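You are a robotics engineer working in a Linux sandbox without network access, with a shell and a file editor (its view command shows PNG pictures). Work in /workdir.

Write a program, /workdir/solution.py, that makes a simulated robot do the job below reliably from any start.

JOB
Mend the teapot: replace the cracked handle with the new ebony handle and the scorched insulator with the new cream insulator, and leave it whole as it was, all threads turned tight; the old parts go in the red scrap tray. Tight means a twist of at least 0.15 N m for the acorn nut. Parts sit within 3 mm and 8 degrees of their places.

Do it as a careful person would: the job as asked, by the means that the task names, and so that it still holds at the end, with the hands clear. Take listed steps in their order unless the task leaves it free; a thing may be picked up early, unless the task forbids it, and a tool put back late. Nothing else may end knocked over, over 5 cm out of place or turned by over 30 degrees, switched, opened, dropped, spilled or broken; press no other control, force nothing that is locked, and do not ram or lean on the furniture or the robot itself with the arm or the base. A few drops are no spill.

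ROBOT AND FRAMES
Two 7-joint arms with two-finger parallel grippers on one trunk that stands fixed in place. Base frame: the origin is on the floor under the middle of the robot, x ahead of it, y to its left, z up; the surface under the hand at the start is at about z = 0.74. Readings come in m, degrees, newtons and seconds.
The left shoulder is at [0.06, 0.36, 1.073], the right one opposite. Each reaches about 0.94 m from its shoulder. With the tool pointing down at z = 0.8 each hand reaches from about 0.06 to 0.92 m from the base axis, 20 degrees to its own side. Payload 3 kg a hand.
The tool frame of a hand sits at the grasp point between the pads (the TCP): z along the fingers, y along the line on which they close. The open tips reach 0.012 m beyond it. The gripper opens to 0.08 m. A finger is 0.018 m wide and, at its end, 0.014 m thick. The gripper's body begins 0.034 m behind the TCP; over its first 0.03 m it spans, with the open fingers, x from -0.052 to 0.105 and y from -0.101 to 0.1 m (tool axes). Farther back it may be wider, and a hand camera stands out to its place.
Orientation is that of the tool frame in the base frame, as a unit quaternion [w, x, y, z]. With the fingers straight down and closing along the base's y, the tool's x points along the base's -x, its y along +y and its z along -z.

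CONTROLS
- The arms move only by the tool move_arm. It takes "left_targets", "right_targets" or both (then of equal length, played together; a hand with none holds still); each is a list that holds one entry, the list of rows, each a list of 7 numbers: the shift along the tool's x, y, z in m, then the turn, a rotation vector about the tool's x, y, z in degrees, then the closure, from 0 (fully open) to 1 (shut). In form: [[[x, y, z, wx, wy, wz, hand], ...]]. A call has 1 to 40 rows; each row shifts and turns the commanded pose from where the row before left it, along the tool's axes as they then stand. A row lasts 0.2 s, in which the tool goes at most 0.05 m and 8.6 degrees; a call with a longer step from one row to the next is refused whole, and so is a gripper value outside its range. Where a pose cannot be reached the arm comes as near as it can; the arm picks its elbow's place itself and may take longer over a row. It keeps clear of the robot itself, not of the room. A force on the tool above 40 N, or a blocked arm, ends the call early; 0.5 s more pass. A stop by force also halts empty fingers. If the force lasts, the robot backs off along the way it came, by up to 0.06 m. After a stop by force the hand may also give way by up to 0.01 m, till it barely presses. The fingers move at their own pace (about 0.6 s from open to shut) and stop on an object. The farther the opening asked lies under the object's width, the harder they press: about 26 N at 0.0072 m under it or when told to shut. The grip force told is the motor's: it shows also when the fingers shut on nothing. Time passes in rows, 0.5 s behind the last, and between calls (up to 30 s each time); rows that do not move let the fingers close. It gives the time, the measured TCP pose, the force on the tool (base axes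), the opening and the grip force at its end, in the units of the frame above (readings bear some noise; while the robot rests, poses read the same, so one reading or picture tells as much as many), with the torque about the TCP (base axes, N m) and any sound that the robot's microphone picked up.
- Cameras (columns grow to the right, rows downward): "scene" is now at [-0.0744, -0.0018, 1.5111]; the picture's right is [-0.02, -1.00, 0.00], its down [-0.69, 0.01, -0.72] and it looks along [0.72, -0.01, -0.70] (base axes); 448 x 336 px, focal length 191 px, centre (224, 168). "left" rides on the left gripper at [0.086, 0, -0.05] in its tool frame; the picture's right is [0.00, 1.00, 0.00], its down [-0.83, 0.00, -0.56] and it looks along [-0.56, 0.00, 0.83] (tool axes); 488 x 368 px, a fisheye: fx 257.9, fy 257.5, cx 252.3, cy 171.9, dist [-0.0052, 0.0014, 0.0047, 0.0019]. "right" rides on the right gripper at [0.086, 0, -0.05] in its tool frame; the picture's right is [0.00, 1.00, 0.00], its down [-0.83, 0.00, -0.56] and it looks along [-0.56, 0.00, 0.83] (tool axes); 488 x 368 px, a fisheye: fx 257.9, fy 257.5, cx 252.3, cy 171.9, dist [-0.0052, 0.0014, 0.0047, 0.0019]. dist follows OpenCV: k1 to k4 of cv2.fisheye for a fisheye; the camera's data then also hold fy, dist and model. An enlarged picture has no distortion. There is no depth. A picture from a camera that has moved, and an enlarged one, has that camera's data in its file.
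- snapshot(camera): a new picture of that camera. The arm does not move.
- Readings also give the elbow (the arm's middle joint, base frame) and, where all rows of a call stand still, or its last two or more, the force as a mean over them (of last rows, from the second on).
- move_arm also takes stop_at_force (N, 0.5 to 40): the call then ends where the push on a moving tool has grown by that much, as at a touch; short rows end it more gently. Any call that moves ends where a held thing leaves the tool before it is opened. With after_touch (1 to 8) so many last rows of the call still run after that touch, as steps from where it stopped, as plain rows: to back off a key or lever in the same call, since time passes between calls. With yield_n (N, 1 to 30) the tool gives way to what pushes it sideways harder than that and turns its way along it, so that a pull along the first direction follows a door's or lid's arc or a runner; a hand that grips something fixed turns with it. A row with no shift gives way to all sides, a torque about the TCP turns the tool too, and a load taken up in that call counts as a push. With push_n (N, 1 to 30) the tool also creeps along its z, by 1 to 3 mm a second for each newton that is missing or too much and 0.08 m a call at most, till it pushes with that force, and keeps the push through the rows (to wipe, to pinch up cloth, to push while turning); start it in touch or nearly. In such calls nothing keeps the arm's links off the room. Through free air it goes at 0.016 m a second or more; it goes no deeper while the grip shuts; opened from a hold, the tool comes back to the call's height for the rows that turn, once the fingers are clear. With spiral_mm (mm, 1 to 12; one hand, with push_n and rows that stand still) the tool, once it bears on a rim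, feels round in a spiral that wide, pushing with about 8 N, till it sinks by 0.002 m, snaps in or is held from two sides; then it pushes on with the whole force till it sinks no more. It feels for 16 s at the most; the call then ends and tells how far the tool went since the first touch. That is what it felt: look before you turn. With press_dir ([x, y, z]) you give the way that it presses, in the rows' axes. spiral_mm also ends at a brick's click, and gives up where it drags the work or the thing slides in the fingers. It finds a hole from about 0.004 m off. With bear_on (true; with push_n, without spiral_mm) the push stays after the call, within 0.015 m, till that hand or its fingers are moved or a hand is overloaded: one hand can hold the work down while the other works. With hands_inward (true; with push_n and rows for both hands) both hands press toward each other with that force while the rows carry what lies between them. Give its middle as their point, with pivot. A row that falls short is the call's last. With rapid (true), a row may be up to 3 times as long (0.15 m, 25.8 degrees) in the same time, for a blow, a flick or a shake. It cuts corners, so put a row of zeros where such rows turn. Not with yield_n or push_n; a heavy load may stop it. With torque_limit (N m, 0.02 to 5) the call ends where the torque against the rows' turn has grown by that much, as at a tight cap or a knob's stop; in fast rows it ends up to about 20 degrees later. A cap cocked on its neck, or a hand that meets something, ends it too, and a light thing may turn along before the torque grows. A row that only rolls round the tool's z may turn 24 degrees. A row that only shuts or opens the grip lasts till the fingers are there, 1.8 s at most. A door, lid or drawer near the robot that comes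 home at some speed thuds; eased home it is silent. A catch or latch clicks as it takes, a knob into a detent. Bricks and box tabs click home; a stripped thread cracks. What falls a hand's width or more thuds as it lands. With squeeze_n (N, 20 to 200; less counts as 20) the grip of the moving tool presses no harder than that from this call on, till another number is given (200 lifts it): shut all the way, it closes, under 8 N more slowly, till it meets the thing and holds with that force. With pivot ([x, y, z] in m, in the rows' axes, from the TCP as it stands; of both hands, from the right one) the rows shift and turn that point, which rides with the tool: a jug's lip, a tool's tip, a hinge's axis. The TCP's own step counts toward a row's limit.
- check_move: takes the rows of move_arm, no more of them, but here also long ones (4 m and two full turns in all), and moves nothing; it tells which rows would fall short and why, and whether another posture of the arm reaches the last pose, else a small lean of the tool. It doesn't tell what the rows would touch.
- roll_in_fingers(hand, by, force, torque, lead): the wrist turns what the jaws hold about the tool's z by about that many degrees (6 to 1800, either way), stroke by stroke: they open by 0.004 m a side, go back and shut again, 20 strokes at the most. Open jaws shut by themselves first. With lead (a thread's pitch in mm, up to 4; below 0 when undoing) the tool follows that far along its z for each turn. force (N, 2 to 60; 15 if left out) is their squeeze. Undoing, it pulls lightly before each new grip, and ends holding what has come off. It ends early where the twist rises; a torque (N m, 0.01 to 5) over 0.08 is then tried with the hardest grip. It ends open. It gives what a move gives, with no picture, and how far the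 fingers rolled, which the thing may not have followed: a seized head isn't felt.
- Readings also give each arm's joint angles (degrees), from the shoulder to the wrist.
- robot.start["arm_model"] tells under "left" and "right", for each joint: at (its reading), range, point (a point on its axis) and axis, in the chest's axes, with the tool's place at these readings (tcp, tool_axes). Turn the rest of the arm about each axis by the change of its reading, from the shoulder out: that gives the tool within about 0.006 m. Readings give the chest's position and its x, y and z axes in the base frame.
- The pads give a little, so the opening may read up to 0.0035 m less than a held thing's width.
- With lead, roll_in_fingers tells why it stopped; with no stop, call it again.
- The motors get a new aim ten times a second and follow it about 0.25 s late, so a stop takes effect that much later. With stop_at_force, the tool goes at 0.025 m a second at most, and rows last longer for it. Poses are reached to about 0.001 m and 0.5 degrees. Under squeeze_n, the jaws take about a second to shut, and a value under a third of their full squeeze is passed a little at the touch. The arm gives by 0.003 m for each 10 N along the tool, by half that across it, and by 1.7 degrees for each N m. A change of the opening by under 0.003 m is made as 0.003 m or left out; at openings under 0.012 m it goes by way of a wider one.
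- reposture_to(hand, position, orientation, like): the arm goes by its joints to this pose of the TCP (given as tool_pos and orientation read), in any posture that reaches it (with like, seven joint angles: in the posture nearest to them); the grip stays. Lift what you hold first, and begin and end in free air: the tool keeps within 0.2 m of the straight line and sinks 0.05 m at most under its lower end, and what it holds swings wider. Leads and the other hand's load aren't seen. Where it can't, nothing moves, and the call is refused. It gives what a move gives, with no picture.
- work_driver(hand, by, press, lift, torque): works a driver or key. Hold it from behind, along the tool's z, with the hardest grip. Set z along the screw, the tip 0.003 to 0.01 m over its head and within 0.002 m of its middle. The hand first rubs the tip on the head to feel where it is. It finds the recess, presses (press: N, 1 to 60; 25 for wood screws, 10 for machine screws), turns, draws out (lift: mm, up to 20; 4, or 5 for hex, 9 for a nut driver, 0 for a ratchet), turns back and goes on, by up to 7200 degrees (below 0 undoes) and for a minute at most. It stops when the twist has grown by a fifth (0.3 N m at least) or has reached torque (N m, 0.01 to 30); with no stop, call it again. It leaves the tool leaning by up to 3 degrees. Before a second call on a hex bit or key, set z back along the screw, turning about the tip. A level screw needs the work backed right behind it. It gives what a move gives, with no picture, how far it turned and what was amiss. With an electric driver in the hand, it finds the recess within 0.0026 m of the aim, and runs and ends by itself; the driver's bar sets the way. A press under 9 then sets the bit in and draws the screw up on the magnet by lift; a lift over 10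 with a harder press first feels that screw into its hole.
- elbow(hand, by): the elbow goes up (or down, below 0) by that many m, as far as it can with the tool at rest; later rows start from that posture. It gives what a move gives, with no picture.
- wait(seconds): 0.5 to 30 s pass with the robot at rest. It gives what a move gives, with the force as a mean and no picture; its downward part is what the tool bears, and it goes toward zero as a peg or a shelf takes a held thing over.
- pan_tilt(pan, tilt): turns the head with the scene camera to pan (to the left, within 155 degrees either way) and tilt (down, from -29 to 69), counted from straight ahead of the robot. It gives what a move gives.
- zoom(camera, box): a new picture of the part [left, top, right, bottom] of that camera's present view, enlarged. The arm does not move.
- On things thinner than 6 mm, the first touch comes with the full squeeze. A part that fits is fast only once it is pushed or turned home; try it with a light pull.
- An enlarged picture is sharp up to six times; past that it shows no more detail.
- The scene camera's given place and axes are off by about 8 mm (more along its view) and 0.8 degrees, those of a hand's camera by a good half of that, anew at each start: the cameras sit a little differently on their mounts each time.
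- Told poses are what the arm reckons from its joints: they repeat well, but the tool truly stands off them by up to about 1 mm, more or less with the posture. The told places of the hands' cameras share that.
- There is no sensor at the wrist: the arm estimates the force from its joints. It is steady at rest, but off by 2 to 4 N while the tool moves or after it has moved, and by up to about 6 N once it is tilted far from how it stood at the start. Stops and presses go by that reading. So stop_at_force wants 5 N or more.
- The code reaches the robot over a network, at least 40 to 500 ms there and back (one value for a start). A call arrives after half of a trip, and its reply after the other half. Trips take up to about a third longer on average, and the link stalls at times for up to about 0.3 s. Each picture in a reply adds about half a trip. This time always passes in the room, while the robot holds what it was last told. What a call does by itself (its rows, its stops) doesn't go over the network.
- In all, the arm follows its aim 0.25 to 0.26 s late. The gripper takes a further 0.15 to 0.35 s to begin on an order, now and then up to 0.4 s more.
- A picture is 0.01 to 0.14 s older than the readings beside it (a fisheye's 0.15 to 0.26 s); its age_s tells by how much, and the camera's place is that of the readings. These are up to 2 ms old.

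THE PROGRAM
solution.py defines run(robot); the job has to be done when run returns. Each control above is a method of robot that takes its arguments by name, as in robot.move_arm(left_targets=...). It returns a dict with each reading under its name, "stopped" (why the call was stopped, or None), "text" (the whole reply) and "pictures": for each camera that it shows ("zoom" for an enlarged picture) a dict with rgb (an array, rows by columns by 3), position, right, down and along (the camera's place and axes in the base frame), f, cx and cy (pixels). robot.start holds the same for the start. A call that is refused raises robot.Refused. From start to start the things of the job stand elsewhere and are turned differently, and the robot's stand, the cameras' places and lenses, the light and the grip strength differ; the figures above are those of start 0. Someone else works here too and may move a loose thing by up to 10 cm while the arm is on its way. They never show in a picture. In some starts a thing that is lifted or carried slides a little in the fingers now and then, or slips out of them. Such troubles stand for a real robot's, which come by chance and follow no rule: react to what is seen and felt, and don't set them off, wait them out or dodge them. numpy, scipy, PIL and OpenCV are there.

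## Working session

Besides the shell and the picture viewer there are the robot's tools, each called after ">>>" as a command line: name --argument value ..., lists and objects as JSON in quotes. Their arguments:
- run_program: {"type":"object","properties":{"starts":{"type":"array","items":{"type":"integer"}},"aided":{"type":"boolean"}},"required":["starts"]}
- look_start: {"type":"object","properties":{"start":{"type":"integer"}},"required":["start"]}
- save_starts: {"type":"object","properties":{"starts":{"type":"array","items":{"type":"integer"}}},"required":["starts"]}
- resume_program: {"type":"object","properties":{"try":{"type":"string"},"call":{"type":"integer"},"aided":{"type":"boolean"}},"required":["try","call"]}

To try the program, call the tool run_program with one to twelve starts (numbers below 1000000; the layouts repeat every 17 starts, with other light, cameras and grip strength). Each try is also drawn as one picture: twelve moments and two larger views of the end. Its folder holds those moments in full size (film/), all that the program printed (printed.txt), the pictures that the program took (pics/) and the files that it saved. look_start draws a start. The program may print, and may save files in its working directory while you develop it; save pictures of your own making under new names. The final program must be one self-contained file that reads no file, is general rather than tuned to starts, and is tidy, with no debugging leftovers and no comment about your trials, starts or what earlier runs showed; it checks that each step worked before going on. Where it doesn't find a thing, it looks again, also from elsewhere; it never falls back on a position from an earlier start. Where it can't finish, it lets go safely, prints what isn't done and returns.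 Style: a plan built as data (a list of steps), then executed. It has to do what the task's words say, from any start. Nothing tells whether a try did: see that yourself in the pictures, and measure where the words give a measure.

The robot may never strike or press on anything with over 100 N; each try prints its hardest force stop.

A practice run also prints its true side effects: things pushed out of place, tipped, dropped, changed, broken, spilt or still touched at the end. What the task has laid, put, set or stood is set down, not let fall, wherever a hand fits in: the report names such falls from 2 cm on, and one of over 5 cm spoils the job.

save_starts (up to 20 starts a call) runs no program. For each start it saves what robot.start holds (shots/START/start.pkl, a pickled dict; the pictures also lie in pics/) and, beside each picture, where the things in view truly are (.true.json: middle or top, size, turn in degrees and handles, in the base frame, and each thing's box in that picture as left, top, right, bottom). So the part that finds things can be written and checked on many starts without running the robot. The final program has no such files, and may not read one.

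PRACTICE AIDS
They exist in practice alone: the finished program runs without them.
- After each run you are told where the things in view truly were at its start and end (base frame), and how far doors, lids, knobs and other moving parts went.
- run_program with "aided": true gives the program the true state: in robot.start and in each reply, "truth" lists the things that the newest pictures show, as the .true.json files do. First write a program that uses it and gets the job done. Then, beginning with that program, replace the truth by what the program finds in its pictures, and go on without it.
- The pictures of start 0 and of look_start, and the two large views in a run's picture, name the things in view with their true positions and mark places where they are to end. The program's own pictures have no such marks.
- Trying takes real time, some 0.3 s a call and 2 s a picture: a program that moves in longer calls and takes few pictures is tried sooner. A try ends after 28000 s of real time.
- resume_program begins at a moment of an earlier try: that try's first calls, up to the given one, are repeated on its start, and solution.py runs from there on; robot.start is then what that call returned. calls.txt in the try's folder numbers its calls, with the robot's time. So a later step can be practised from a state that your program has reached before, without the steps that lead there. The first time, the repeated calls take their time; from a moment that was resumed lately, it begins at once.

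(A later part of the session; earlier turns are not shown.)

>>> run_program --starts '[0,4,7,11,14]' --aided true

```text
start 0: the program ran to its end; ended at 177 s after 107 calls; force stops 0; side effects: none; picture: runs/018_start0/film.png
truly, at the start (base frame, m): silver teapot middle [0.669, 0.107, 0.822], turned -142.0 degrees; cream insulator middle [0.845, 0.268, 0.745], turned 77.0 degrees; cream insulator middle [0.615, 0.064, 0.873], turned -142.0 degrees; ebony handle middle [0.802, 0.366, 0.748], turned 82.0 degrees; acorn nut middle [0.684, 0.118, 0.906], turned -142.0 degrees; acorn nut middle [0.615, 0.064, 0.906], turned -142.0 degrees; cracked handle middle [0.649, 0.091, 0.887], turned -142.0 degrees; scorched insulator middle [0.684, 0.118, 0.873], turned -142.0 degrees; pot scrap top [0.75, -0.14, 0.744], turned -93.0 degrees; red scrap tray middle [0.75, -0.14, 0.752], turned -93.0 degrees
truly, at the end (base frame, m): silver teapot middle [0.64, 0.106, 0.822], turned -90.0 degrees; cream insulator middle [0.845, 0.268, 0.745], turned 77.0 degrees; cream insulator middle [0.641, 0.037, 0.873], turned -89.0 degrees; ebony handle middle [0.802, 0.366, 0.748], turned 82.0 degrees; acorn nut middle [0.64, 0.125, 0.906], turned -90.0 degrees; acorn nut middle [0.64, 0.037, 0.906], turned 65.0 degrees; cracked handle middle [0.64, 0.081, 0.887], turned -89.0 degrees; scorched insulator middle [0.64, 0.125, 0.873], turned -89.0 degrees; pot scrap top [0.75, -0.14, 0.744], turned -93.0 degrees; red scrap tray middle [0.75, -0.14, 0.752], turned -93.0 degrees; teapot leaflet middle [1.024, 0.149, 0.873], turned -95.0 degrees; drip pan middle [0.585, 0.72, 0.745], turned -90.0 degrees
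right

start 4: the program ran to its end; ended at 164 s after 105 calls; force stops 0; side effects: none; picture: runs/018_start4/film.png
truly, at the start (base frame, m): silver teapot middle [0.731, 0.005, 0.822], turned -143.0 degrees; cream insulator middle [0.883, 0.093, 0.745], turned 171.0 degrees; cream insulator middle [0.676, -0.037, 0.873], turned -143.0 degrees; ebony handle middle [0.727, 0.354, 0.748], turned 108.0 degrees; acorn nut middle [0.746, 0.016, 0.906], turned -143.0 degrees; acorn nut middle [0.676, -0.037, 0.906], turned -143.0 degrees; cracked handle middle [0.711, -0.011, 0.887], turned -143.0 degrees; scorched insulator middle [0.746, 0.016, 0.873], turned -143.0 degrees; pot scrap top [0.8, -0.24, 0.744], turned -93.0 degrees
truly, at the end (base frame, m): silver teapot middle [0.66, -0.013, 0.822], turned -90.0 degrees; cream insulator middle [0.883, 0.093, 0.745], turned 171.0 degrees; cream insulator middle [0.66, -0.083, 0.873], turned -90.0 degrees; ebony handle middle [0.727, 0.354, 0.748], turned 108.0 degrees; acorn nut middle [0.66, 0.005, 0.906], turned -90.0 degrees; acorn nut middle [0.659, -0.083, 0.906], turned 64.0 degrees; cracked handle middle [0.66, -0.039, 0.887], turned -90.0 degrees; scorched insulator middle [0.66, 0.005, 0.873], turned -90.0 degrees; pot scrap top [0.8, -0.24, 0.744], turned -93.0 degrees; red scrap tray middle [0.8, -0.24, 0.752], turned -93.0 degrees; drip pan middle [0.635, 0.62, 0.745], turned -90.0 degrees
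right

start 7: the program ran to its end; ended at 184 s after 106 calls; force stops 0; side effects: none; picture: runs/018_start7/film.png
truly, at the start (base frame, m): silver teapot middle [0.621, 0.145, 0.822], turned -99.0 degrees; cream insulator middle [0.565, 0.326, 0.745], turned 73.0 degrees; cream insulator middle [0.61, 0.077, 0.873], turned -99.0 degrees; ebony handle middle [0.453, 0.275, 0.748], turned 10.0 degrees; acorn nut middle [0.624, 0.163, 0.906], turned -99.0 degrees; acorn nut middle [0.61, 0.077, 0.906], turned -99.0 degrees; cracked handle middle [0.617, 0.12, 0.887], turned -99.0 degrees; pot scrap top [0.6, -0.14, 0.744], turned -93.0 degrees; red scrap tray middle [0.6, -0.14, 0.752], turned -93.0 degrees
truly, at the end (base frame, m): silver teapot middle [0.611, 0.136, 0.822], turned -91.0 degrees; cream insulator middle [0.565, 0.326, 0.745], turned 73.0 degrees; cream insulator middle [0.61, 0.066, 0.873], turned -91.0 degrees; ebony handle middle [0.453, 0.275, 0.748], turned 10.0 degrees; acorn nut middle [0.612, 0.154, 0.906], turned 64.0 degrees; acorn nut middle [0.61, 0.067, 0.906], turned -91.0 degrees; cracked handle middle [0.611, 0.11, 0.887], turned -91.0 degrees; scorched insulator middle [0.612, 0.154, 0.873], turned -91.0 degrees; pot scrap top [0.6, -0.14, 0.744], turned -93.0 degrees; teapot leaflet middle [0.835, 0.076, 0.873], turned -94.0 degrees; red scrap tray middle [0.6, -0.14, 0.752], turned -93.0 degrees
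left

start 11: the program ran to its end; ended at 156 s after 107 calls; force stops 0; side effects: none; picture: runs/018_start11/film.png
truly, at the start (base frame, m): silver teapot middle [0.619, 0.041, 0.822], turned -140.0 degrees; cream insulator middle [0.702, 0.304, 0.745], turned -20.0 degrees; cream insulator middle [0.566, -0.003, 0.873], turned -140.0 degrees; ebony handle middle [0.771, 0.219, 0.748], turned 87.0 degrees; acorn nut middle [0.634, 0.053, 0.906], turned -140.0 degrees; acorn nut middle [0.566, -0.003, 0.906], turned -140.0 degrees; cracked handle middle [0.6, 0.025, 0.887], turned -140.0 degrees; scorched insulator middle [0.634, 0.053, 0.873], turned -140.0 degrees; pot scrap top [0.7, -0.24, 0.744], turned -93.0 degrees; red scrap tray middle [0.7, -0.24, 0.752], turned -93.0 degrees
truly, at the end (base frame, m): silver teapot middle [0.6, 0.05, 0.822], turned -91.0 degrees; cream insulator middle [0.702, 0.304, 0.745], turned -20.0 degrees; cream insulator middle [0.599, -0.019, 0.873], turned -91.0 degrees; ebony handle middle [0.771, 0.219, 0.748], turned 87.0 degrees; acorn nut middle [0.6, 0.069, 0.906], turned -91.0 degrees; acorn nut middle [0.599, -0.019, 0.906], turned 64.0 degrees; cracked handle middle [0.599, 0.025, 0.887], turned -91.0 degrees; scorched insulator middle [0.6, 0.069, 0.873], turned -91.0 degrees; pot scrap top [0.7, -0.24, 0.744], turned -93.0 degrees; red scrap tray middle [0.7, -0.24, 0.752], turned -93.0 degrees; teapot leaflet middle [0.972, -0.011, 0.873], turned -89.0 degrees; drip pan middle [0.535, 0.62, 0.745], turned -90.0 degrees; drip pan middle [0.535, 0.71, 0.745], turned -90.0 degrees; candle cup middle [0.625, 0.63, 0.758], turned -90.0 degrees; candle cup middle [0.625, 0.705, 0.758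], turned -90.0 degrees
right

start 14: the program ran to its end; ended at 155 s after 106 calls; force stops 0; side effects: none; picture: runs/018_start14/film.png
truly, at the start (base frame, m): silver teapot middle [0.626, 0.176, 0.822], turned -87.0 degrees; cream insulator middle [0.463, 0.368, 0.745], turned 50.0 degrees; cream insulator middle [0.629, 0.107, 0.873], turned -87.0 degrees; ebony handle middle [0.64, 0.308, 0.748], turned 177.0 degrees; acorn nut middle [0.625, 0.195, 0.906], turned -87.0 degrees; acorn nut middle [0.629, 0.107, 0.906], turned -87.0 degrees; cracked handle middle [0.627, 0.151, 0.887], turned -87.0 degrees; pot scrap top [0.6, -0.14, 0.744], turned -93.0 degrees; red scrap tray middle [0.6, -0.14, 0.752], turned -93.0 degrees
truly, at the end (base frame, m): silver teapot middle [0.632, 0.097, 0.822], turned -91.0 degrees; cream insulator middle [0.631, 0.027, 0.873], turned -91.0 degrees; ebony handle middle [0.64, 0.308, 0.748], turned 177.0 degrees; acorn nut middle [0.632, 0.115, 0.906], turned 64.0 degrees; acorn nut middle [0.631, 0.027, 0.906], turned -91.0 degrees; cracked handle middle [0.632, 0.071, 0.887], turned -91.0 degrees; scorched insulator middle [0.632, 0.115, 0.873], turned -91.0 degrees; pot scrap top [0.6, -0.14, 0.744], turned -93.0 degrees; teapot leaflet middle [0.851, 0.167, 0.873], turned -92.0 degrees; red scrap tray middle [0.6, -0.14, 0.752], turned -93.0 degrees
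left
```

```bash
cd /workdir; for n in 0 4 7 11 14; do echo $n; cat runs/018_start$n/x.txt | sed -E 's/nut |shut |step |release //g'; done
```

```text
0
 30  30 +0.12 +0.02 -0.01 o 23.8 23.5 gf 26
 60  60 +0.02 +0.09 +0.05 o 23.5 23.5 gf 26
 90  90 -0.01 +0.07 +0.08 o 23.5 23.5 gf 26
120 121 +0.01 +0.14 +0.07 o 23.5 23.5 gf 26
150 151 +0.04 +0.09 +0.24 o 23.5 23.5 gf 26
180 181 -0.07 +0.22 +0.27 o 23.8 23.8 gf 26
210 201 -0.01 +0.20 +0.12 o 23.8 24.3 gf 26
240 205 +0.06 +0.18 +0.32 o 24.3 23.5 gf 26
271 205 +0.07 +0.37 -0.06 o 23.5 23.5 gf 26
300 206 +0.01 +0.28 +0.06 o 23.5 24.0 gf 27
4
 30  29 +0.00 +0.01 +0.01 o 24.0 24.0 gf 33
 60  59 -0.02 +0.10 +0.00 o 24.0 24.0 gf 33
 90  89 +0.01 +0.01 +0.09 o 24.0 24.0 gf 33
120 119 +0.00 +0.07 +0.05 o 24.0 24.2 gf 33
150 148 +0.02 +0.07 +0.17 o 24.2 24.2 gf 33
180 158 +0.02 +0.03 +0.15 o 24.2 23.2 gf 33
210 187 -0.01 +0.22 +0.22 o 23.2 23.2 gf 33
240 206 -0.01 +0.22 +0.27 o 23.2 24.0 gf 33
270 206 +0.02 +0.28 +0.40 o 24.0 23.6 gf 33
300 206 +0.08 +0.18 +0.21 o 23.6 23.2 gf 33
7
 30  30 +0.05 -0.01 +0.00 o 23.6 23.5 gf 35
 60  60 +0.02 +0.05 +0.09 o 23.5 23.5 gf 34
 90  90 +0.01 +0.02 +0.09 o 23.5 23.5 gf 35
120 120 +0.01 +0.06 +0.18 o 23.5 23.5 gf 35
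150 150 +0.03 +0.03 +0.16 o 23.5 23.5 gf 35
180 179 +0.01 +0.11 +0.27 o 23.5 23.5 gf 36
210 206 +0.04 +0.24 +0.34 o 23.6 23.8 gf 35
240 205 +0.00 +0.34 +0.40 o 24.0 23.5 gf 35
270 205 +0.05 +0.46 +0.00 o 23.5 23.5 gf 35
300 206 -0.02 +0.21 +0.09 o 23.3 24.0 gf 35
11
 30  30 +0.10 -0.08 +0.05 o 23.7 23.7 gf 30
 60  61 +0.03 +0.02 +0.04 o 23.7 23.7 gf 31
 90  91 +0.02 +0.01 +0.02 o 23.7 23.7 gf 30
120 121 +0.02 +0.08 +0.16 o 23.7 23.7 gf 30
150 150 +0.04 +0.00 +0.12 o 23.7 23.7 gf 30
180 178 -0.03 +0.28 +0.24 o 23.7 24.0 gf 30
211 181 +0.02 +0.33 -0.03 o 24.0 23.4 gf 30
240 205 +0.01 +0.15 +0.41 o 23.4 23.4 gf 30
271 205 +0.03 +0.19 +0.02 o 23.4 23.4 gf 30
300 206 -0.01 +0.31 +0.08 o 23.4 23.7 gf 30
14
 30  31 +0.19 -0.22 +0.00 o 23.9 23.9 gf 27
 60  60 +0.01 +0.04 +0.12 o 23.9 23.7 gf 27
 90  90 +0.03 +0.14 +0.08 o 23.9 23.9 gf 27
120 119 +0.02 -0.02 +0.13 o 23.9 23.9 gf 27
150 150 +0.09 +0.18 +0.20 o 23.9 23.9 gf 27
180 177 +0.05 +0.17 +0.09 o 23.9 24.2 gf 27
211 180 -0.03 +0.41 +0.20 o 24.2 23.5 gf 27
240 205 -0.01 +0.32 +0.40 o 23.5 23.7 gf 27
270 205 +0.04 +0.21 -0.22 o 23.7 23.5 gf 27
300 206 -0.09 +0.30 +0.04 o 23.5 23.9 gf 27
```

```bash
cd /workdir && wc -l src/*.py && cat src/00_head.py src/10_shapes.py
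```

```text
   78 src/00_head.py
   96 src/10_shapes.py
  218 src/20_vision.py
  128 src/30_arm.py
  492 src/40_job.py
   42 src/50_plan.py
 1054 total
"""Mend the teapot: take off nuts, cracked handle and scorched insulator, fit the new parts, tighten."""
from contextlib import contextmanager, suppress
from copy import copy
from dataclasses import dataclass, field

import cv2
import numpy as np
from scipy.spatial import ConvexHull
from scipy.spatial.transform import Rotation

UP = np.array([0.0, 0.0, 1.0])
BENCH = 0.74


class Trouble(Exception):
    """A step did not work; it may be tried again."""


def heading(degrees):
    return np.array([np.cos(np.radians(degrees)), np.sin(np.radians(degrees)), 0.0])


def bearing(vector):
    return float(np.degrees(np.arctan2(vector[1], vector[0])))


def wrap(degrees, period=360.0):
    return (degrees + period / 2) % period - period / 2


def flat(vector):
    """Length of a vector seen from above."""
    return float(np.hypot(vector[0], vector[1]))


def at_height(point, z):
    return np.array([point[0], point[1], z])


def turn(rotvec):
    return cv2.Rodrigues(np.asarray(rotvec, float))[0]


@dataclass
class Pose:
    p: np.ndarray
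    R: np.ndarray = field(default_factory=lambda: np.eye(3))

    @staticmethod
    def upright(p, yaw=0.0):
        return Pose(np.array(p, float), turn(np.radians(yaw) * UP))

    @staticmethod
    def tool(p, yaw, lean=0.0):
        """Fingers down, the camera looking toward `yaw`, the fingers leaning that way by `lean`."""
        return Pose(np.array(p, float), turn(np.radians(yaw) * UP) @ turn([0, np.radians(180 - lean), 0]))

    def __call__(self, points):
        return np.asarray(points, float) @ self.R.T + self.p

    def __matmul__(self, other):
        return Pose(self(other.p), self.R @ other.R)

    def inverse(self):
        return Pose(-self.p @ self.R, self.R.T)

    def nudged(self, step):
        """Shifted by step[:3] and turned by step[3:], along its own axes."""
        return self @ Pose(step[:3], turn(step[3:]))

    def raised(self, height):
        return Pose(self.p + height * UP, self.R)

    @property
    def yaw(self):
        return bearing(self.R[:, 0])


# ---------------------------------------------------------------- what the things look like

class Piece:
    """A convex part of a thing; `tone` tells whether it is darker (-1) or lighter (1) than what is behind it."""

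    def __init__(self, millimetres, tone=0, trust=1.0):
        hull = ConvexHull(np.asarray(millimetres, float) / 1000)
        self.points = hull.points[hull.vertices]
        self.faces = np.unique(hull.equations.round(6), axis=0)
        self.tone, self.trust = tone, trust

    def moved(self, pose):
        twin = copy(self)
        normals = self.faces[:, :3] @ pose.R.T
        twin.points, twin.faces = pose(self.points), np.c_[normals, self.faces[:, 3] - normals @ pose.p]
        return twin

    def hides(self, points, eye, margin):
        """Which of the points cannot be seen from `eye`, the piece being thicker by `margin`."""
        middle = self.points.mean(0)
        rays = (points - eye) / np.linalg.norm(points - eye, axis=1)[:, None]
        size = np.linalg.norm(self.points - middle, axis=1).max()
        near = np.linalg.norm(np.cross(rays, middle - eye), axis=1) < size + 0.002
        here = points[near] @ self.faces[:, :3].T + self.faces[:, 3] - margin
        there = self.faces[:, :3] @ eye + self.faces[:, 3] - margin
        crossing = here / (here - there + 1e-12)
        enter = np.where(there < here, crossing, 0).max(1, initial=0)
        near[near] = enter < np.where(there >= here, crossing, 1).min(1, initial=1)
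        return near


def turned(profile, sides=48):
    """Points of a body of revolution from (radius, height) pairs."""
    return np.array([radius * heading(360 * k / sides) + z * UP for radius, z in profile for k in range(sides)])


def rounded(corners, radius, sides=16):
    """Points of balls set at the corners."""
    ball = turned([radius * heading(a)[:2] for a in np.linspace(-90, 90, sides // 2 + 1)], sides)
    return (np.array(corners, float)[:, None] + ball).reshape(-1, 3)


def block(xs, ys, zs):
    return np.array([(x, y, z) for x in xs for y in ys for z in zs], float)


def pipe(knots, trust):
    """A bent rod through (x, z, radius) knots."""
    balls = [rounded([(x, 0, z)], radius) for x, z, radius in knots]
    return [Piece(np.vstack(pair), trust=trust) for pair in zip(balls, balls[1:])]


def border(x, y, z):
    steps = np.linspace(-1, 1, 5)
    return np.vstack([block(x * steps, (-y, y), [z]), block((-x, x), y * steps, [z])])


def placed(shape, pose):
    return [piece.moved(pose) for piece in shape]


@dataclass
class Kind:
    """Sizes are counted from the middle of the underside; a probe is a colour and level points that show it."""
    shape: list
    probes: list
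    period: float
    width: float = 0.022
    grip_height: float = 0.0145


STUD, STUD_TOP = 0.044, 0.164
RING_SEAT, HANDLE_SEAT, NUT_SEAT = 0.128, 0.139, 0.155

HANDLE = Kind([Piece(rounded(block((-63, 63), (-7.8, 7.8), (3.2, 12.8)), 3), -1)]
              + [Piece(turned([(3.4, 15.9), (3.4, 16)], 24) + [x, 0, 0], -1) for x in (-44, 44)],
              [("dark", border(56, 4, 12)), ("bench", border(82, 26, 8))], 180)
RING = Kind([Piece(turned([(10, 0), (10, 11)])), Piece(turned([(3.4, 10.9), (3.4, 11)], 24), -1)],
            [("cream", turned([(6.5, 11)], 12)), ("bench", turned([(21, 5)], 16))], 0, 0.020, 0.0140)
BURNT_RING = Kind(RING.shape, [("burnt", RING.probes[0][1]), RING.probes[1]], 0, 0.020, 0.0140)
NUT = Kind([Piece(turned([(7.5, 0), (10.5, 2), (11.9, 5), (12.1, 14), (10.7, 17.5), (7.2, 20.7), (1, 22)]), trust=0.5)],
           [("silver", turned([(2, 18), (6, 18)], 8)), ("bench", turned([(25, 11)], 16))], 0, 0.024)
TRAY = Kind([Piece(np.vstack([turned([(6, 0), (10, 24)], 16) + c for c in block((-85, 85), (-50, 50), [0])]))],
            [("red", border(82, 46, 14)), ("not red", border(106, 74, 14))], 180)
POST = (pipe([(51, 68, 4.3), (55.5, 82, 4.3), (52, 97, 4.2), (44.5, 113, 4)], 0.3)
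        + [Piece(turned([(4.5, 118), (8, 123), (9, 128)]) + [44, 0, 0], trust=0.5),
           Piece(turned([(2.9, 128), (2.9, 163.3), (2.3, 164)], 24) + [44, 0, 0])])
POT = Kind([Piece(turned([(51, 0), (63, 12), (68.3, 34), (68.3, 36), (65, 52), (59, 63), (46, 74), (34, 80)], 64), trust=0.4),
            Piece(turned([(3.5, 93), (7.4, 98), (7.4, 101), (5, 105.5), (1, 107)]), -1)]
           + pipe([(87, 46, 7), (101, 70, 5.3), (111, 77, 4.8)], 0.3) + POST + placed(POST, Pose.upright((0, 0, 0), 180)),
           [("silver", turned([(25, 62), (45, 62)], 12)), ("bench", turned([(84, 40)], 24)),
            ("silver", block((98, 104, 110), [0], [72]))], 360, grip_height=0.149)
FINGER = [Piece(block((-10, 10), (-1, 15), (-12, 13))),
          Piece(np.vstack([block((-11, 11), (7, 18), [-8]), block((-12, 12), (13, 40), [-40])]))]
```

```bash
cd /workdir && cat src/20_vision.py
```

```text
# ---------------------------------------------------------------- pictures

def camera_pose(picture):
    axes = np.array([picture["right"], picture["down"], picture["along"]], float).T
    return Pose(np.array(picture["position"], float), Rotation.from_matrix(axes).as_matrix())


def sample(image, pixels):
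    pixels = np.clip(pixels, -1e4, 1e4).astype(np.float32)
    return cv2.remap(image, pixels[..., 0], pixels[..., 1], cv2.INTER_LINEAR, borderMode=cv2.BORDER_REPLICATE)


def ramp(value, none, full):
    return np.clip((value - none) / (full - none), 0, 1)


COLOURS = {
    "bench": lambda light, red: ramp(red, 0.14, 0.08),
    "silver": lambda light, red: ramp(red, 0.05, 0.11) * ramp(red, 0.45, 0.35) * ramp(light, -0.8, -0.4),
    "cream": lambda light, red: ramp(red, -0.04, 0.0) * ramp(red, 0.36, 0.28) * ramp(light, 0.15, 0.35),
    "dark": lambda light, red: ramp(red, 0.06, 0.12) * ramp(red, 0.6, 0.5) * ramp(light, 0.25, -0.1),
    "burnt": lambda light, red: ramp(red, 0.38, 0.48),
    "red": lambda light, red: ramp(red, 0.5, 0.7),
    "not red": lambda light, red: ramp(red, 0.7, 0.5),
}


@dataclass
class Mount:
    """Where a camera truly sits, seen from where it is said to sit."""
    error: Pose = field(default_factory=lambda: Pose(np.zeros(3)))
    doubt: float = 0.012


class View:
    """An undistorted picture as brightness and redness, both counted from those of the green bench."""

    def __init__(self, picture, mount, told=None, blockers=()):
        self.told, self.mount, self.blockers = told or camera_pose(picture), mount, list(blockers)
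        self.f, self.centre = picture["f"], np.array([picture["cx"], picture["cy"]]) - 0.5
        rgb = cv2.GaussianBlur(np.asarray(picture["rgb"], np.float32), (0, 0), 0.8) + 8
        self.size = np.array(rgb.shape[1::-1])
        light, red = np.log(rgb.mean(2)), np.log(rgb[..., 0] / rgb[..., 1])
        bench = red < np.percentile(red[::4, ::4], 15) + 0.05
        self.light, self.red = light - np.median(light[bench]), red - np.median(red[bench])
        self.shades = np.dstack([2 * np.exp(self.light / 2), 2 * np.minimum(self.red, 0.6)]).astype(np.float32)

    @property
    def camera(self):
        return self.told @ self.mount.error

    def pixels(self, points):
        seen = self.camera.inverse()(points)
        return seen[..., :2] / np.maximum(seen[..., 2:], 1e-3) * self.f + self.centre

    def holds(self, pixels, margin=0):
        return ((pixels >= margin) & (pixels <= self.size - 1 - margin)).all(-1)

    def showing(self, colour, points, without=()):
        """How well, from 0 to 1, each point shows that colour; 0 where one of the pieces `without` is in the way."""
        image = COLOURS[colour](self.light, self.red).astype(np.float32)
        for piece in [*self.blockers, *without]:
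            if self.camera.inverse()(piece.points)[:, 2].min() > 0.01:
                cv2.fillConvexPoly(image, cv2.convexHull(self.pixels(piece.points).round().astype(np.int32)), 0)
        pixels = self.pixels(points)
        return sample(image, pixels) * self.holds(pixels)


class Outline:
    """The visible outline of a shape in a view, and how strong the picture's edges are across it."""

    def __init__(self, view, shape, pose, reach):
        traced = [self.trace(view, piece, pose) for piece in shape]
        owner = np.concatenate([np.full(len(points), k) for k, (points, _) in enumerate(traced)])
        points, normals = (np.concatenate(column) for column in zip(*traced))
        eye = view.camera.p
        seen = view.holds(view.pixels(pose(points)), 3)
        for k, piece in enumerate(shape):
            seen &= (piece.trust > 0) & (owner == k) | (owner != k) & ~piece.hides(points, pose.inverse()(eye), -0.0002)
        for piece in view.blockers:
            seen &= ~piece.hides(pose(points), eye, 0.0005)
        self.view, self.points, self.normals, self.owner = view, points[seen], normals[seen], owner[seen]
        self.trust = np.array([piece.trust for piece in shape])[self.owner]
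        self.pixels, self.reach = view.pixels(pose(self.points)), int(reach)
        if len(self.points) < 8:
            raise Trouble("the thing is out of sight")
        across = self.pixels[:, None] + np.arange(-self.reach - 1, self.reach + 2)[:, None] * self.normals[:, None]
        along = self.normals[:, None, ::-1] * [1, -1]
        profile = sum(sample(view.shades, across + k * along) for k in (-1, 0, 1)) / 3
        step = profile[:, 2:] - profile[:, :-2]
        tone = np.array([piece.tone for piece in shape])[self.owner]
        step[..., 0] *= np.where(step[..., 0] * tone[:, None] > 0, 0.2, 1)
        self.strength = np.linalg.norm(step, axis=2)

    @staticmethod
    def trace(view, piece, pose):
        pixels = view.pixels(pose(piece.points))
        ring = cv2.convexHull(pixels.astype(np.float32), returnPoints=False).ravel()
        ring = np.append(ring, ring[0])
        sides = np.diff(pixels[ring], axis=0)
        lengths = np.linalg.norm(sides, axis=1) + 1e-9
        run = np.append(0, np.cumsum(lengths))
        stops = np.linspace(0, run[-1], int(np.clip(run[-1] / 3, 12, 300)), endpoint=False)
        points = np.array([np.interp(stops, run, column) for column in piece.points[ring].T]).T
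        return points, (sides[:, ::-1] * [1, -1] / lengths[:, None])[np.searchsorted(run, stops, "right") - 1]

    def slopes(self, pose):
        """How far the outline moves outward, in pixels, as the thing and the camera are nudged."""
        relative = self.view.camera.inverse() @ pose
        seen = relative(self.points)
        pull = np.c_[self.normals, -(self.normals * seen[:, :2]).sum(1) / seen[:, 2]] * self.view.f / seen[:, 2:]
        own = pull @ relative.R
        return np.hstack([own, np.cross(self.points, own), -pull, np.cross(pull, seen)])

    def ridges(self):
        """The edges across the outline, each with a clearness from 0 to 1."""
        crest = self.strength >= cv2.dilate(self.strength, np.ones((1, 5), np.uint8))
        crest[:, [0, -1]] = False
        return crest * self.strength ** 2 / (self.strength ** 2 + 0.15 ** 2)

    def nearest_edges(self):
        """For each point, how far outward its edge lies, and how clear that is."""
        ridges, rows = self.ridges(), np.arange(len(self.points))
        best = np.clip((ridges * np.hanning(2 * self.reach + 1)).argmax(1), 1, 2 * self.reach - 1)
        before, top, after = (self.strength[rows, best + k] for k in (-1, 0, 1))
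        between = np.clip((after - before) / np.maximum(4 * top - 2 * before - 2 * after, 1e-6), -0.5, 0.5)
        return best - self.reach + between, ridges[rows, best]


def snap(view, shape, pose, spread):
    """The pose, among many within `spread` of the given one, whose outline lies on the most edges."""
    spread = np.array(spread, float)
    draws = np.random.default_rng(0).uniform(-1, 1, (1500, 6)) * (np.arange(1500) > 0)[:, None]
    for _ in range(3):
        reach = np.abs(Outline(view, shape, pose, 1).slopes(pose)[:, :6] * spread).sum(1)
        outline = Outline(view, shape, pose, min(reach.max(), 80) + 3)
        width = max(1.0, reach.mean() / 10)
        ridges = outline.ridges()
        spans = np.arange(-int(2 * width), int(2 * width) + 1)
        near = np.max([np.roll(ridges, k, 1) * np.exp(-0.5 * (k / width) ** 2) for k in spans], axis=0)
        shifts = np.rint(outline.slopes(pose)[:, :6] @ (draws * spread).T).astype(int) + outline.reach
        scores = np.take_along_axis(near, np.clip(shifts, 0, 2 * outline.reach), 1).sum(0)
        pose, spread = pose.nudged(draws[scores.argmax()] * spread), spread / 3
        if width == 1.0:
            break
    return pose


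def refine(views, shape, pose, spread, mount_spread=np.zeros(6), seeds=None):
    """Fits the outline to the edges of all views; gives the pose and the share of the outline that is borne out."""
    spread, total, mount = np.r_[spread, mount_spread], np.zeros(12), views[0].mount
    for reach in (6, 4, 3):
        outlines = [Outline(view, shape, seed, reach) for view, seed in zip(views, seeds or [pose] * len(views))]
        offsets, clear = (np.concatenate(column) for column in zip(*(o.nearest_edges() for o in outlines)))
        trust = np.concatenate([o.trust for o in outlines])
        for slack in (50, 5, 2, 1) if seeds else (reach / 2, 1, 1):
            moved = [((o.view.pixels(pose(o.points)) - o.pixels) * o.normals).sum(1) for o in outlines]
            misses = offsets - np.concatenate(moved)
            weights = trust ** 2 * clear / (1 + (misses / slack) ** 2)
            slopes = np.vstack([o.slopes(pose) for o in outlines]) * spread
            step = np.linalg.solve(slopes.T * weights @ slopes + 9 * np.eye(12), slopes.T * weights @ misses - 9 * total)
            total += step
            pose, mount.error = pose.nudged((step * spread)[:6]), mount.error.nudged((step * spread)[6:])
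        seeds = None
    return pose, float(np.average((clear > 0.3) & (np.abs(misses) < 1.5), weights=trust))


def settle(views, shape, pose, spread):
    """Finds a thing that is within `spread` of the given pose."""
    return refine(views, shape, snap(views[-1], shape, pose, spread), spread)


CELL = 0.0025


def patch(middle, half_x, half_y):
    """A grid of points on the bench; x grows with the column and y with the row."""
    xs, ys = np.meshgrid(np.arange(-half_x, half_x, CELL), np.arange(-half_y, half_y, CELL))
    return np.dstack([xs, ys, 0 * xs]) + at_height(middle, BENCH)


def guesses(views, kind, grid, without):
    """Upright poses on the grid that show the colours of the probes, with how well they do, the best first."""
    charts = [np.max([view.showing(colour, grid + points[0, 2] / 1000 * UP, without) for view in views], axis=0)
              for colour, points in kind.probes]
    half = int(max(np.linalg.norm(points[:, :2], axis=1).max() for _, points in kind.probes) / 1000 / CELL) + 1
    peaks = []
    for yaw in np.arange(0, max(kind.period, 1), 6):
        score = 1.0
        for chart, (_, points) in zip(charts, kind.probes):
            cells = np.rint(Pose.upright((0, 0, 0), yaw)(points) / 1000 / CELL).astype(int) + half
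            stencil = np.zeros((2 * half + 1, 2 * half + 1), np.float32)
            np.add.at(stencil, (cells[:, 1], cells[:, 0]), 1 / len(cells))
            score = score * cv2.filter2D(chart, -1, stencil, borderType=cv2.BORDER_CONSTANT)
        score = np.maximum(cv2.GaussianBlur(score, (0, 0), 0.4 + half / 40), 0) ** (2 / len(charts))
        for _ in range(3):
            _, top, _, cell = cv2.minMaxLoc(score)
            peaks.append((top, Pose.upright(grid[cell[::-1]], yaw)))
            cv2.circle(score, cell, half, 0, -1)
    kept = []
    for top, pose in sorted(peaks, key=lambda peak: -peak[0]):
        if top > 0.4 and all(flat(pose.p - other.p) > 0.015 or abs(wrap(pose.yaw - other.yaw)) > 15 for _, other in kept):
            kept.append((top, pose))
    return kept[:6]


def spot(views, kind, grid, without=()):
    """Where on the grid a thing of that kind stands, going by colours and outline; None if it is not seen."""
    best, merit = None, 0.42
    for score, guess in guesses(views, kind, grid, without):
        view = min(views, key=lambda v: np.abs(v.pixels(guess.p) / v.size - 0.5).max())
        with suppress(Trouble):
            pose, share = settle([view], kind.shape, guess, [0.007, 0.007, view.mount.doubt, 0, 0, 0.1 * bool(kind.period)])
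            if share > 0.55 and score * share > merit:
                best, merit = pose, score * share
    return best
```

```bash
cd /workdir && cat src/30_arm.py src/50_plan.py
```

```text
# ---------------------------------------------------------------- the arms

CRUISE = 0.99
REACH = 0.78
WRIST_PLAY = 145
FAST, SLOW, CREEP = 0.045, 0.012, 0.002


class Arm:
    """One arm with its fingers and camera. Paces are in metres a row."""

    def __init__(self, robot, side):
        self.robot, self.side, self.sign = robot, side, 1 if side == "left" else -1
        self.shoulder = np.array([0.06, 0.36 * self.sign, 1.073])
        self.rest = Pose.tool((0.41, 0.58 * self.sign, 1.12), 0)
        self.lens, self.mount = robot.start["pictures"][side], Mount()
        self.closure, self.load, self.held, self.other = 0.0, None, None, None
        self.note(robot.start)
        self.eye = self.pose.inverse() @ camera_pose(self.lens)

    def note(self, reply):
        w, x, y, z = reply[f"{self.side}_orientation"]
        self.pose = Pose(np.array(reply[f"{self.side}_tool_pos"], float), Rotation.from_quat([x, y, z, w]).as_matrix())
        self.opening, self.twist = reply[f"{self.side}_opening"], reply[f"{self.side}_torque"][2]

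    def outward(self, point):
        return bearing(point - self.shoulder)

    def easy_yaw(self, point):
        """The yaw at which the wrist is in the middle of its range."""
        return self.outward(point) - 45 * self.sign

    def angles(self, pose):
        """Yaw and lean of a tool pose, the yaw counted through the wrist's range."""
        yaw, middle = bearing(pose.R[:, 1]) - 90, self.easy_yaw(pose.p)
        return np.array([middle + wrap(yaw - middle), np.degrees(np.arcsin(pose.R[:, 2] @ heading(yaw)))])

    def reaches(self, pose):
        turned_by = self.angles(pose)[0] - self.easy_yaw(pose.p)
        return 0.28 < flat(pose([0, 0, -0.17]) - self.shoulder) <= REACH and abs(turned_by) <= WRIST_PLAY

    def within_reach(self, point, z):
        out = at_height(point - self.shoulder, 0)
        return at_height(self.shoulder + out * np.clip(flat(out), 0.33, REACH - 0.03) / flat(out), z)

    def play(self, rows, **options):
        """Runs rows of shift and turn; tells whether a stop that was asked for has ended them."""
        rows = [[*map(float, row), self.closure][:7] for row in rows]
        for first in range(0, len(rows), 40):
            reply = self.robot.move_arm(**{f"{self.side}_targets": [rows[first:first + 40]]}, **options)
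            self.note(reply)
            if self.load and self.opening < 0.008:
                lost, self.load = self.load, None
                lost.pose = Pose.upright(at_height(self.pose.p, BENCH))
                raise Trouble(f"the {lost.name} has left the fingers")
            if reply["stopped"] and not options:
                raise Trouble(f"the {self.side} arm was stopped: {reply['stopped']}")
            if reply["stopped"]:
                return True
        return False

    def rows_to(self, start, goal, pace):
        first, last = self.angles(start), self.angles(goal)
        count = int(max(np.linalg.norm(goal.p - start.p) / pace, np.linalg.norm(last - first) / 7.8)) + 1
        rows, before = [], start
        for share in np.arange(1, count + 1) / count:
            pose = Pose.tool(start.p + share * (goal.p - start.p), *(first + share * (last - first)))
            step, before = before.inverse() @ pose, pose
            swing = Rotation.from_matrix(step.R).as_rotvec(degrees=True)
            parts = int(np.linalg.norm(swing) / 8.5) + 1
            rows += [[*step.p * (k == 0), *swing / parts] for k in range(parts)]
        return rows

    def go(self, *goals, pace=FAST, still=0, **options):
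        legs = zip((self.pose, *goals), goals)
        return self.play([row for leg in legs for row in self.rows_to(*leg, pace)] + [[0] * 6] * still, **options)

    def travel(self, goal):
        """Goes up, over everything on the bench and down to the goal, the other arm being out of the way."""
        self.other.park()
        if flat(goal.p - self.pose.p) > 0.02 or np.abs(self.angles(goal) - self.angles(self.pose)).max() > 10:
            self.go(*(pose.raised(max(0, CRUISE - pose.p[2])) for pose in (self.pose, goal)))
        self.go(goal, pace=SLOW, still=2)
        if np.linalg.norm(self.pose.p - goal.p) > 0.01:
            raise Trouble(f"the {self.side} arm falls short")

    def park(self):
        if np.linalg.norm(self.pose.p - self.rest.p) > 0.02:
            self.go(self.pose.raised(max(0, CRUISE - self.pose.p[2])), self.rest)

    def lower(self, goal, force=6):
        """Creeps down until it bears on something, a little past the goal at most; gives the height left."""
        self.go(goal.raised(-force * 0.0004), pace=CREEP, stop_at_force=force)
        return self.pose.p[2] - goal.p[2]

    def roll(self, degrees, lead=0.0, pace=23.5, **options):
        """Turns about the fingers' axis, clockwise seen from above, advancing by `lead` each turn."""
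        count = int(abs(degrees) / pace) + 1
        return self.play([[0, 0, lead * degrees / 360 / count, 0, 0, degrees / count]] * count, **options)

    def open(self, opening):
        self.closure, self.load = 1 - opening / 0.08, None
        self.play([[0] * 6])

    def shut(self, width):
        self.closure = 1.0
        self.play([[0] * 6])
        if abs(self.opening - width) > 0.0025:
            self.play([[0] * 6] * 3)
        if abs(self.opening - width) > 0.0025:
            raise Trouble(f"the {self.side} fingers shut on {self.opening * 1000:.0f} mm, not on {width * 1000:.0f} mm")

    def look(self, point, radius, at_load=False):
        """An enlarged view of what lies within `radius` of the point."""
        seen = (self.pose @ self.eye @ self.mount.error).inverse()(point)
        focal, size = self.lens["f"], np.array(self.lens["rgb"].shape[1::-1])
        middle = seen[:2] / flat(seen) * np.arctan2(flat(seen), seen[2]) * focal + [self.lens["cx"], self.lens["cy"]]
        half = np.clip(np.arctan(radius / np.linalg.norm(seen)) * focal, 50, 160)
        middle = np.clip(middle, half, size - half)
        picture = self.robot.zoom(camera=self.side, box=[int(v) for v in (*middle - half, *middle + half)])["pictures"]["zoom"]
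        tool = Pose(self.pose.p, camera_pose(picture).R @ self.eye.R.T)
        blockers = [piece for yaw in (0, 180)
                    for piece in placed(FINGER, tool @ Pose.upright(self.opening / 2 * heading(yaw + 90), yaw))]
        if self.load and not at_load:
            blockers += placed(self.load.kind.shape, tool @ self.held)
        return View(picture, self.mount, tool @ self.eye, blockers)


# ---------------------------------------------------------------- the plan

PLAN = [
    ("look over the bench", Job.survey),
    ("gauge the left camera", Job.calibrate, "left"),
    ("gauge the right camera", Job.calibrate, "right"),
    ("examine the teapot and find the spare parts", Job.examine),
    ("stand the teapot where both hands can work", Job.bring_pot),
    ("take off the left nut", Job.take_off_nut, "left"),
    ("take off the right nut", Job.take_off_nut, "right"),
    ("lay the cracked handle in the tray", Job.scrap, "cracked handle", 0.0, -0.015),
    ("lay the scorched insulator in the tray", Job.scrap, "scorched insulator", -0.03, 0.026),
    ("fit the new insulator", Job.fit, "new insulator", "scorched insulator"),
    ("fit the ebony handle", Job.fit, "ebony handle", "cracked handle"),
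    ("turn the left nut on tight", Job.put_on_nut, "left"),
    ("turn the right nut on tight", Job.put_on_nut, "right"),
    ("stand the teapot back in its place", Job.return_pot),
    ("clear the hands", Job.finish),
]
ATTEMPTS = 4


def attempt(job, title, action, *arguments):
    """Does one step, backing off and beginning it again when it goes wrong."""
    for _ in range(ATTEMPTS):
        try:
            action(job, *arguments)
            return True
        except (Trouble, job.robot.Refused) as trouble:
            print(f"{title}: {trouble}")
            with suppress(Trouble, job.robot.Refused):
                job.back_off()
    return False


def run(robot):
    job = Job(robot)
    for index, step in enumerate(PLAN):
        if not attempt(job, *step):
            print("Not done: " + "; ".join(title for title, *_ in PLAN[index:]))
            return
    print("The teapot is mended.")
```

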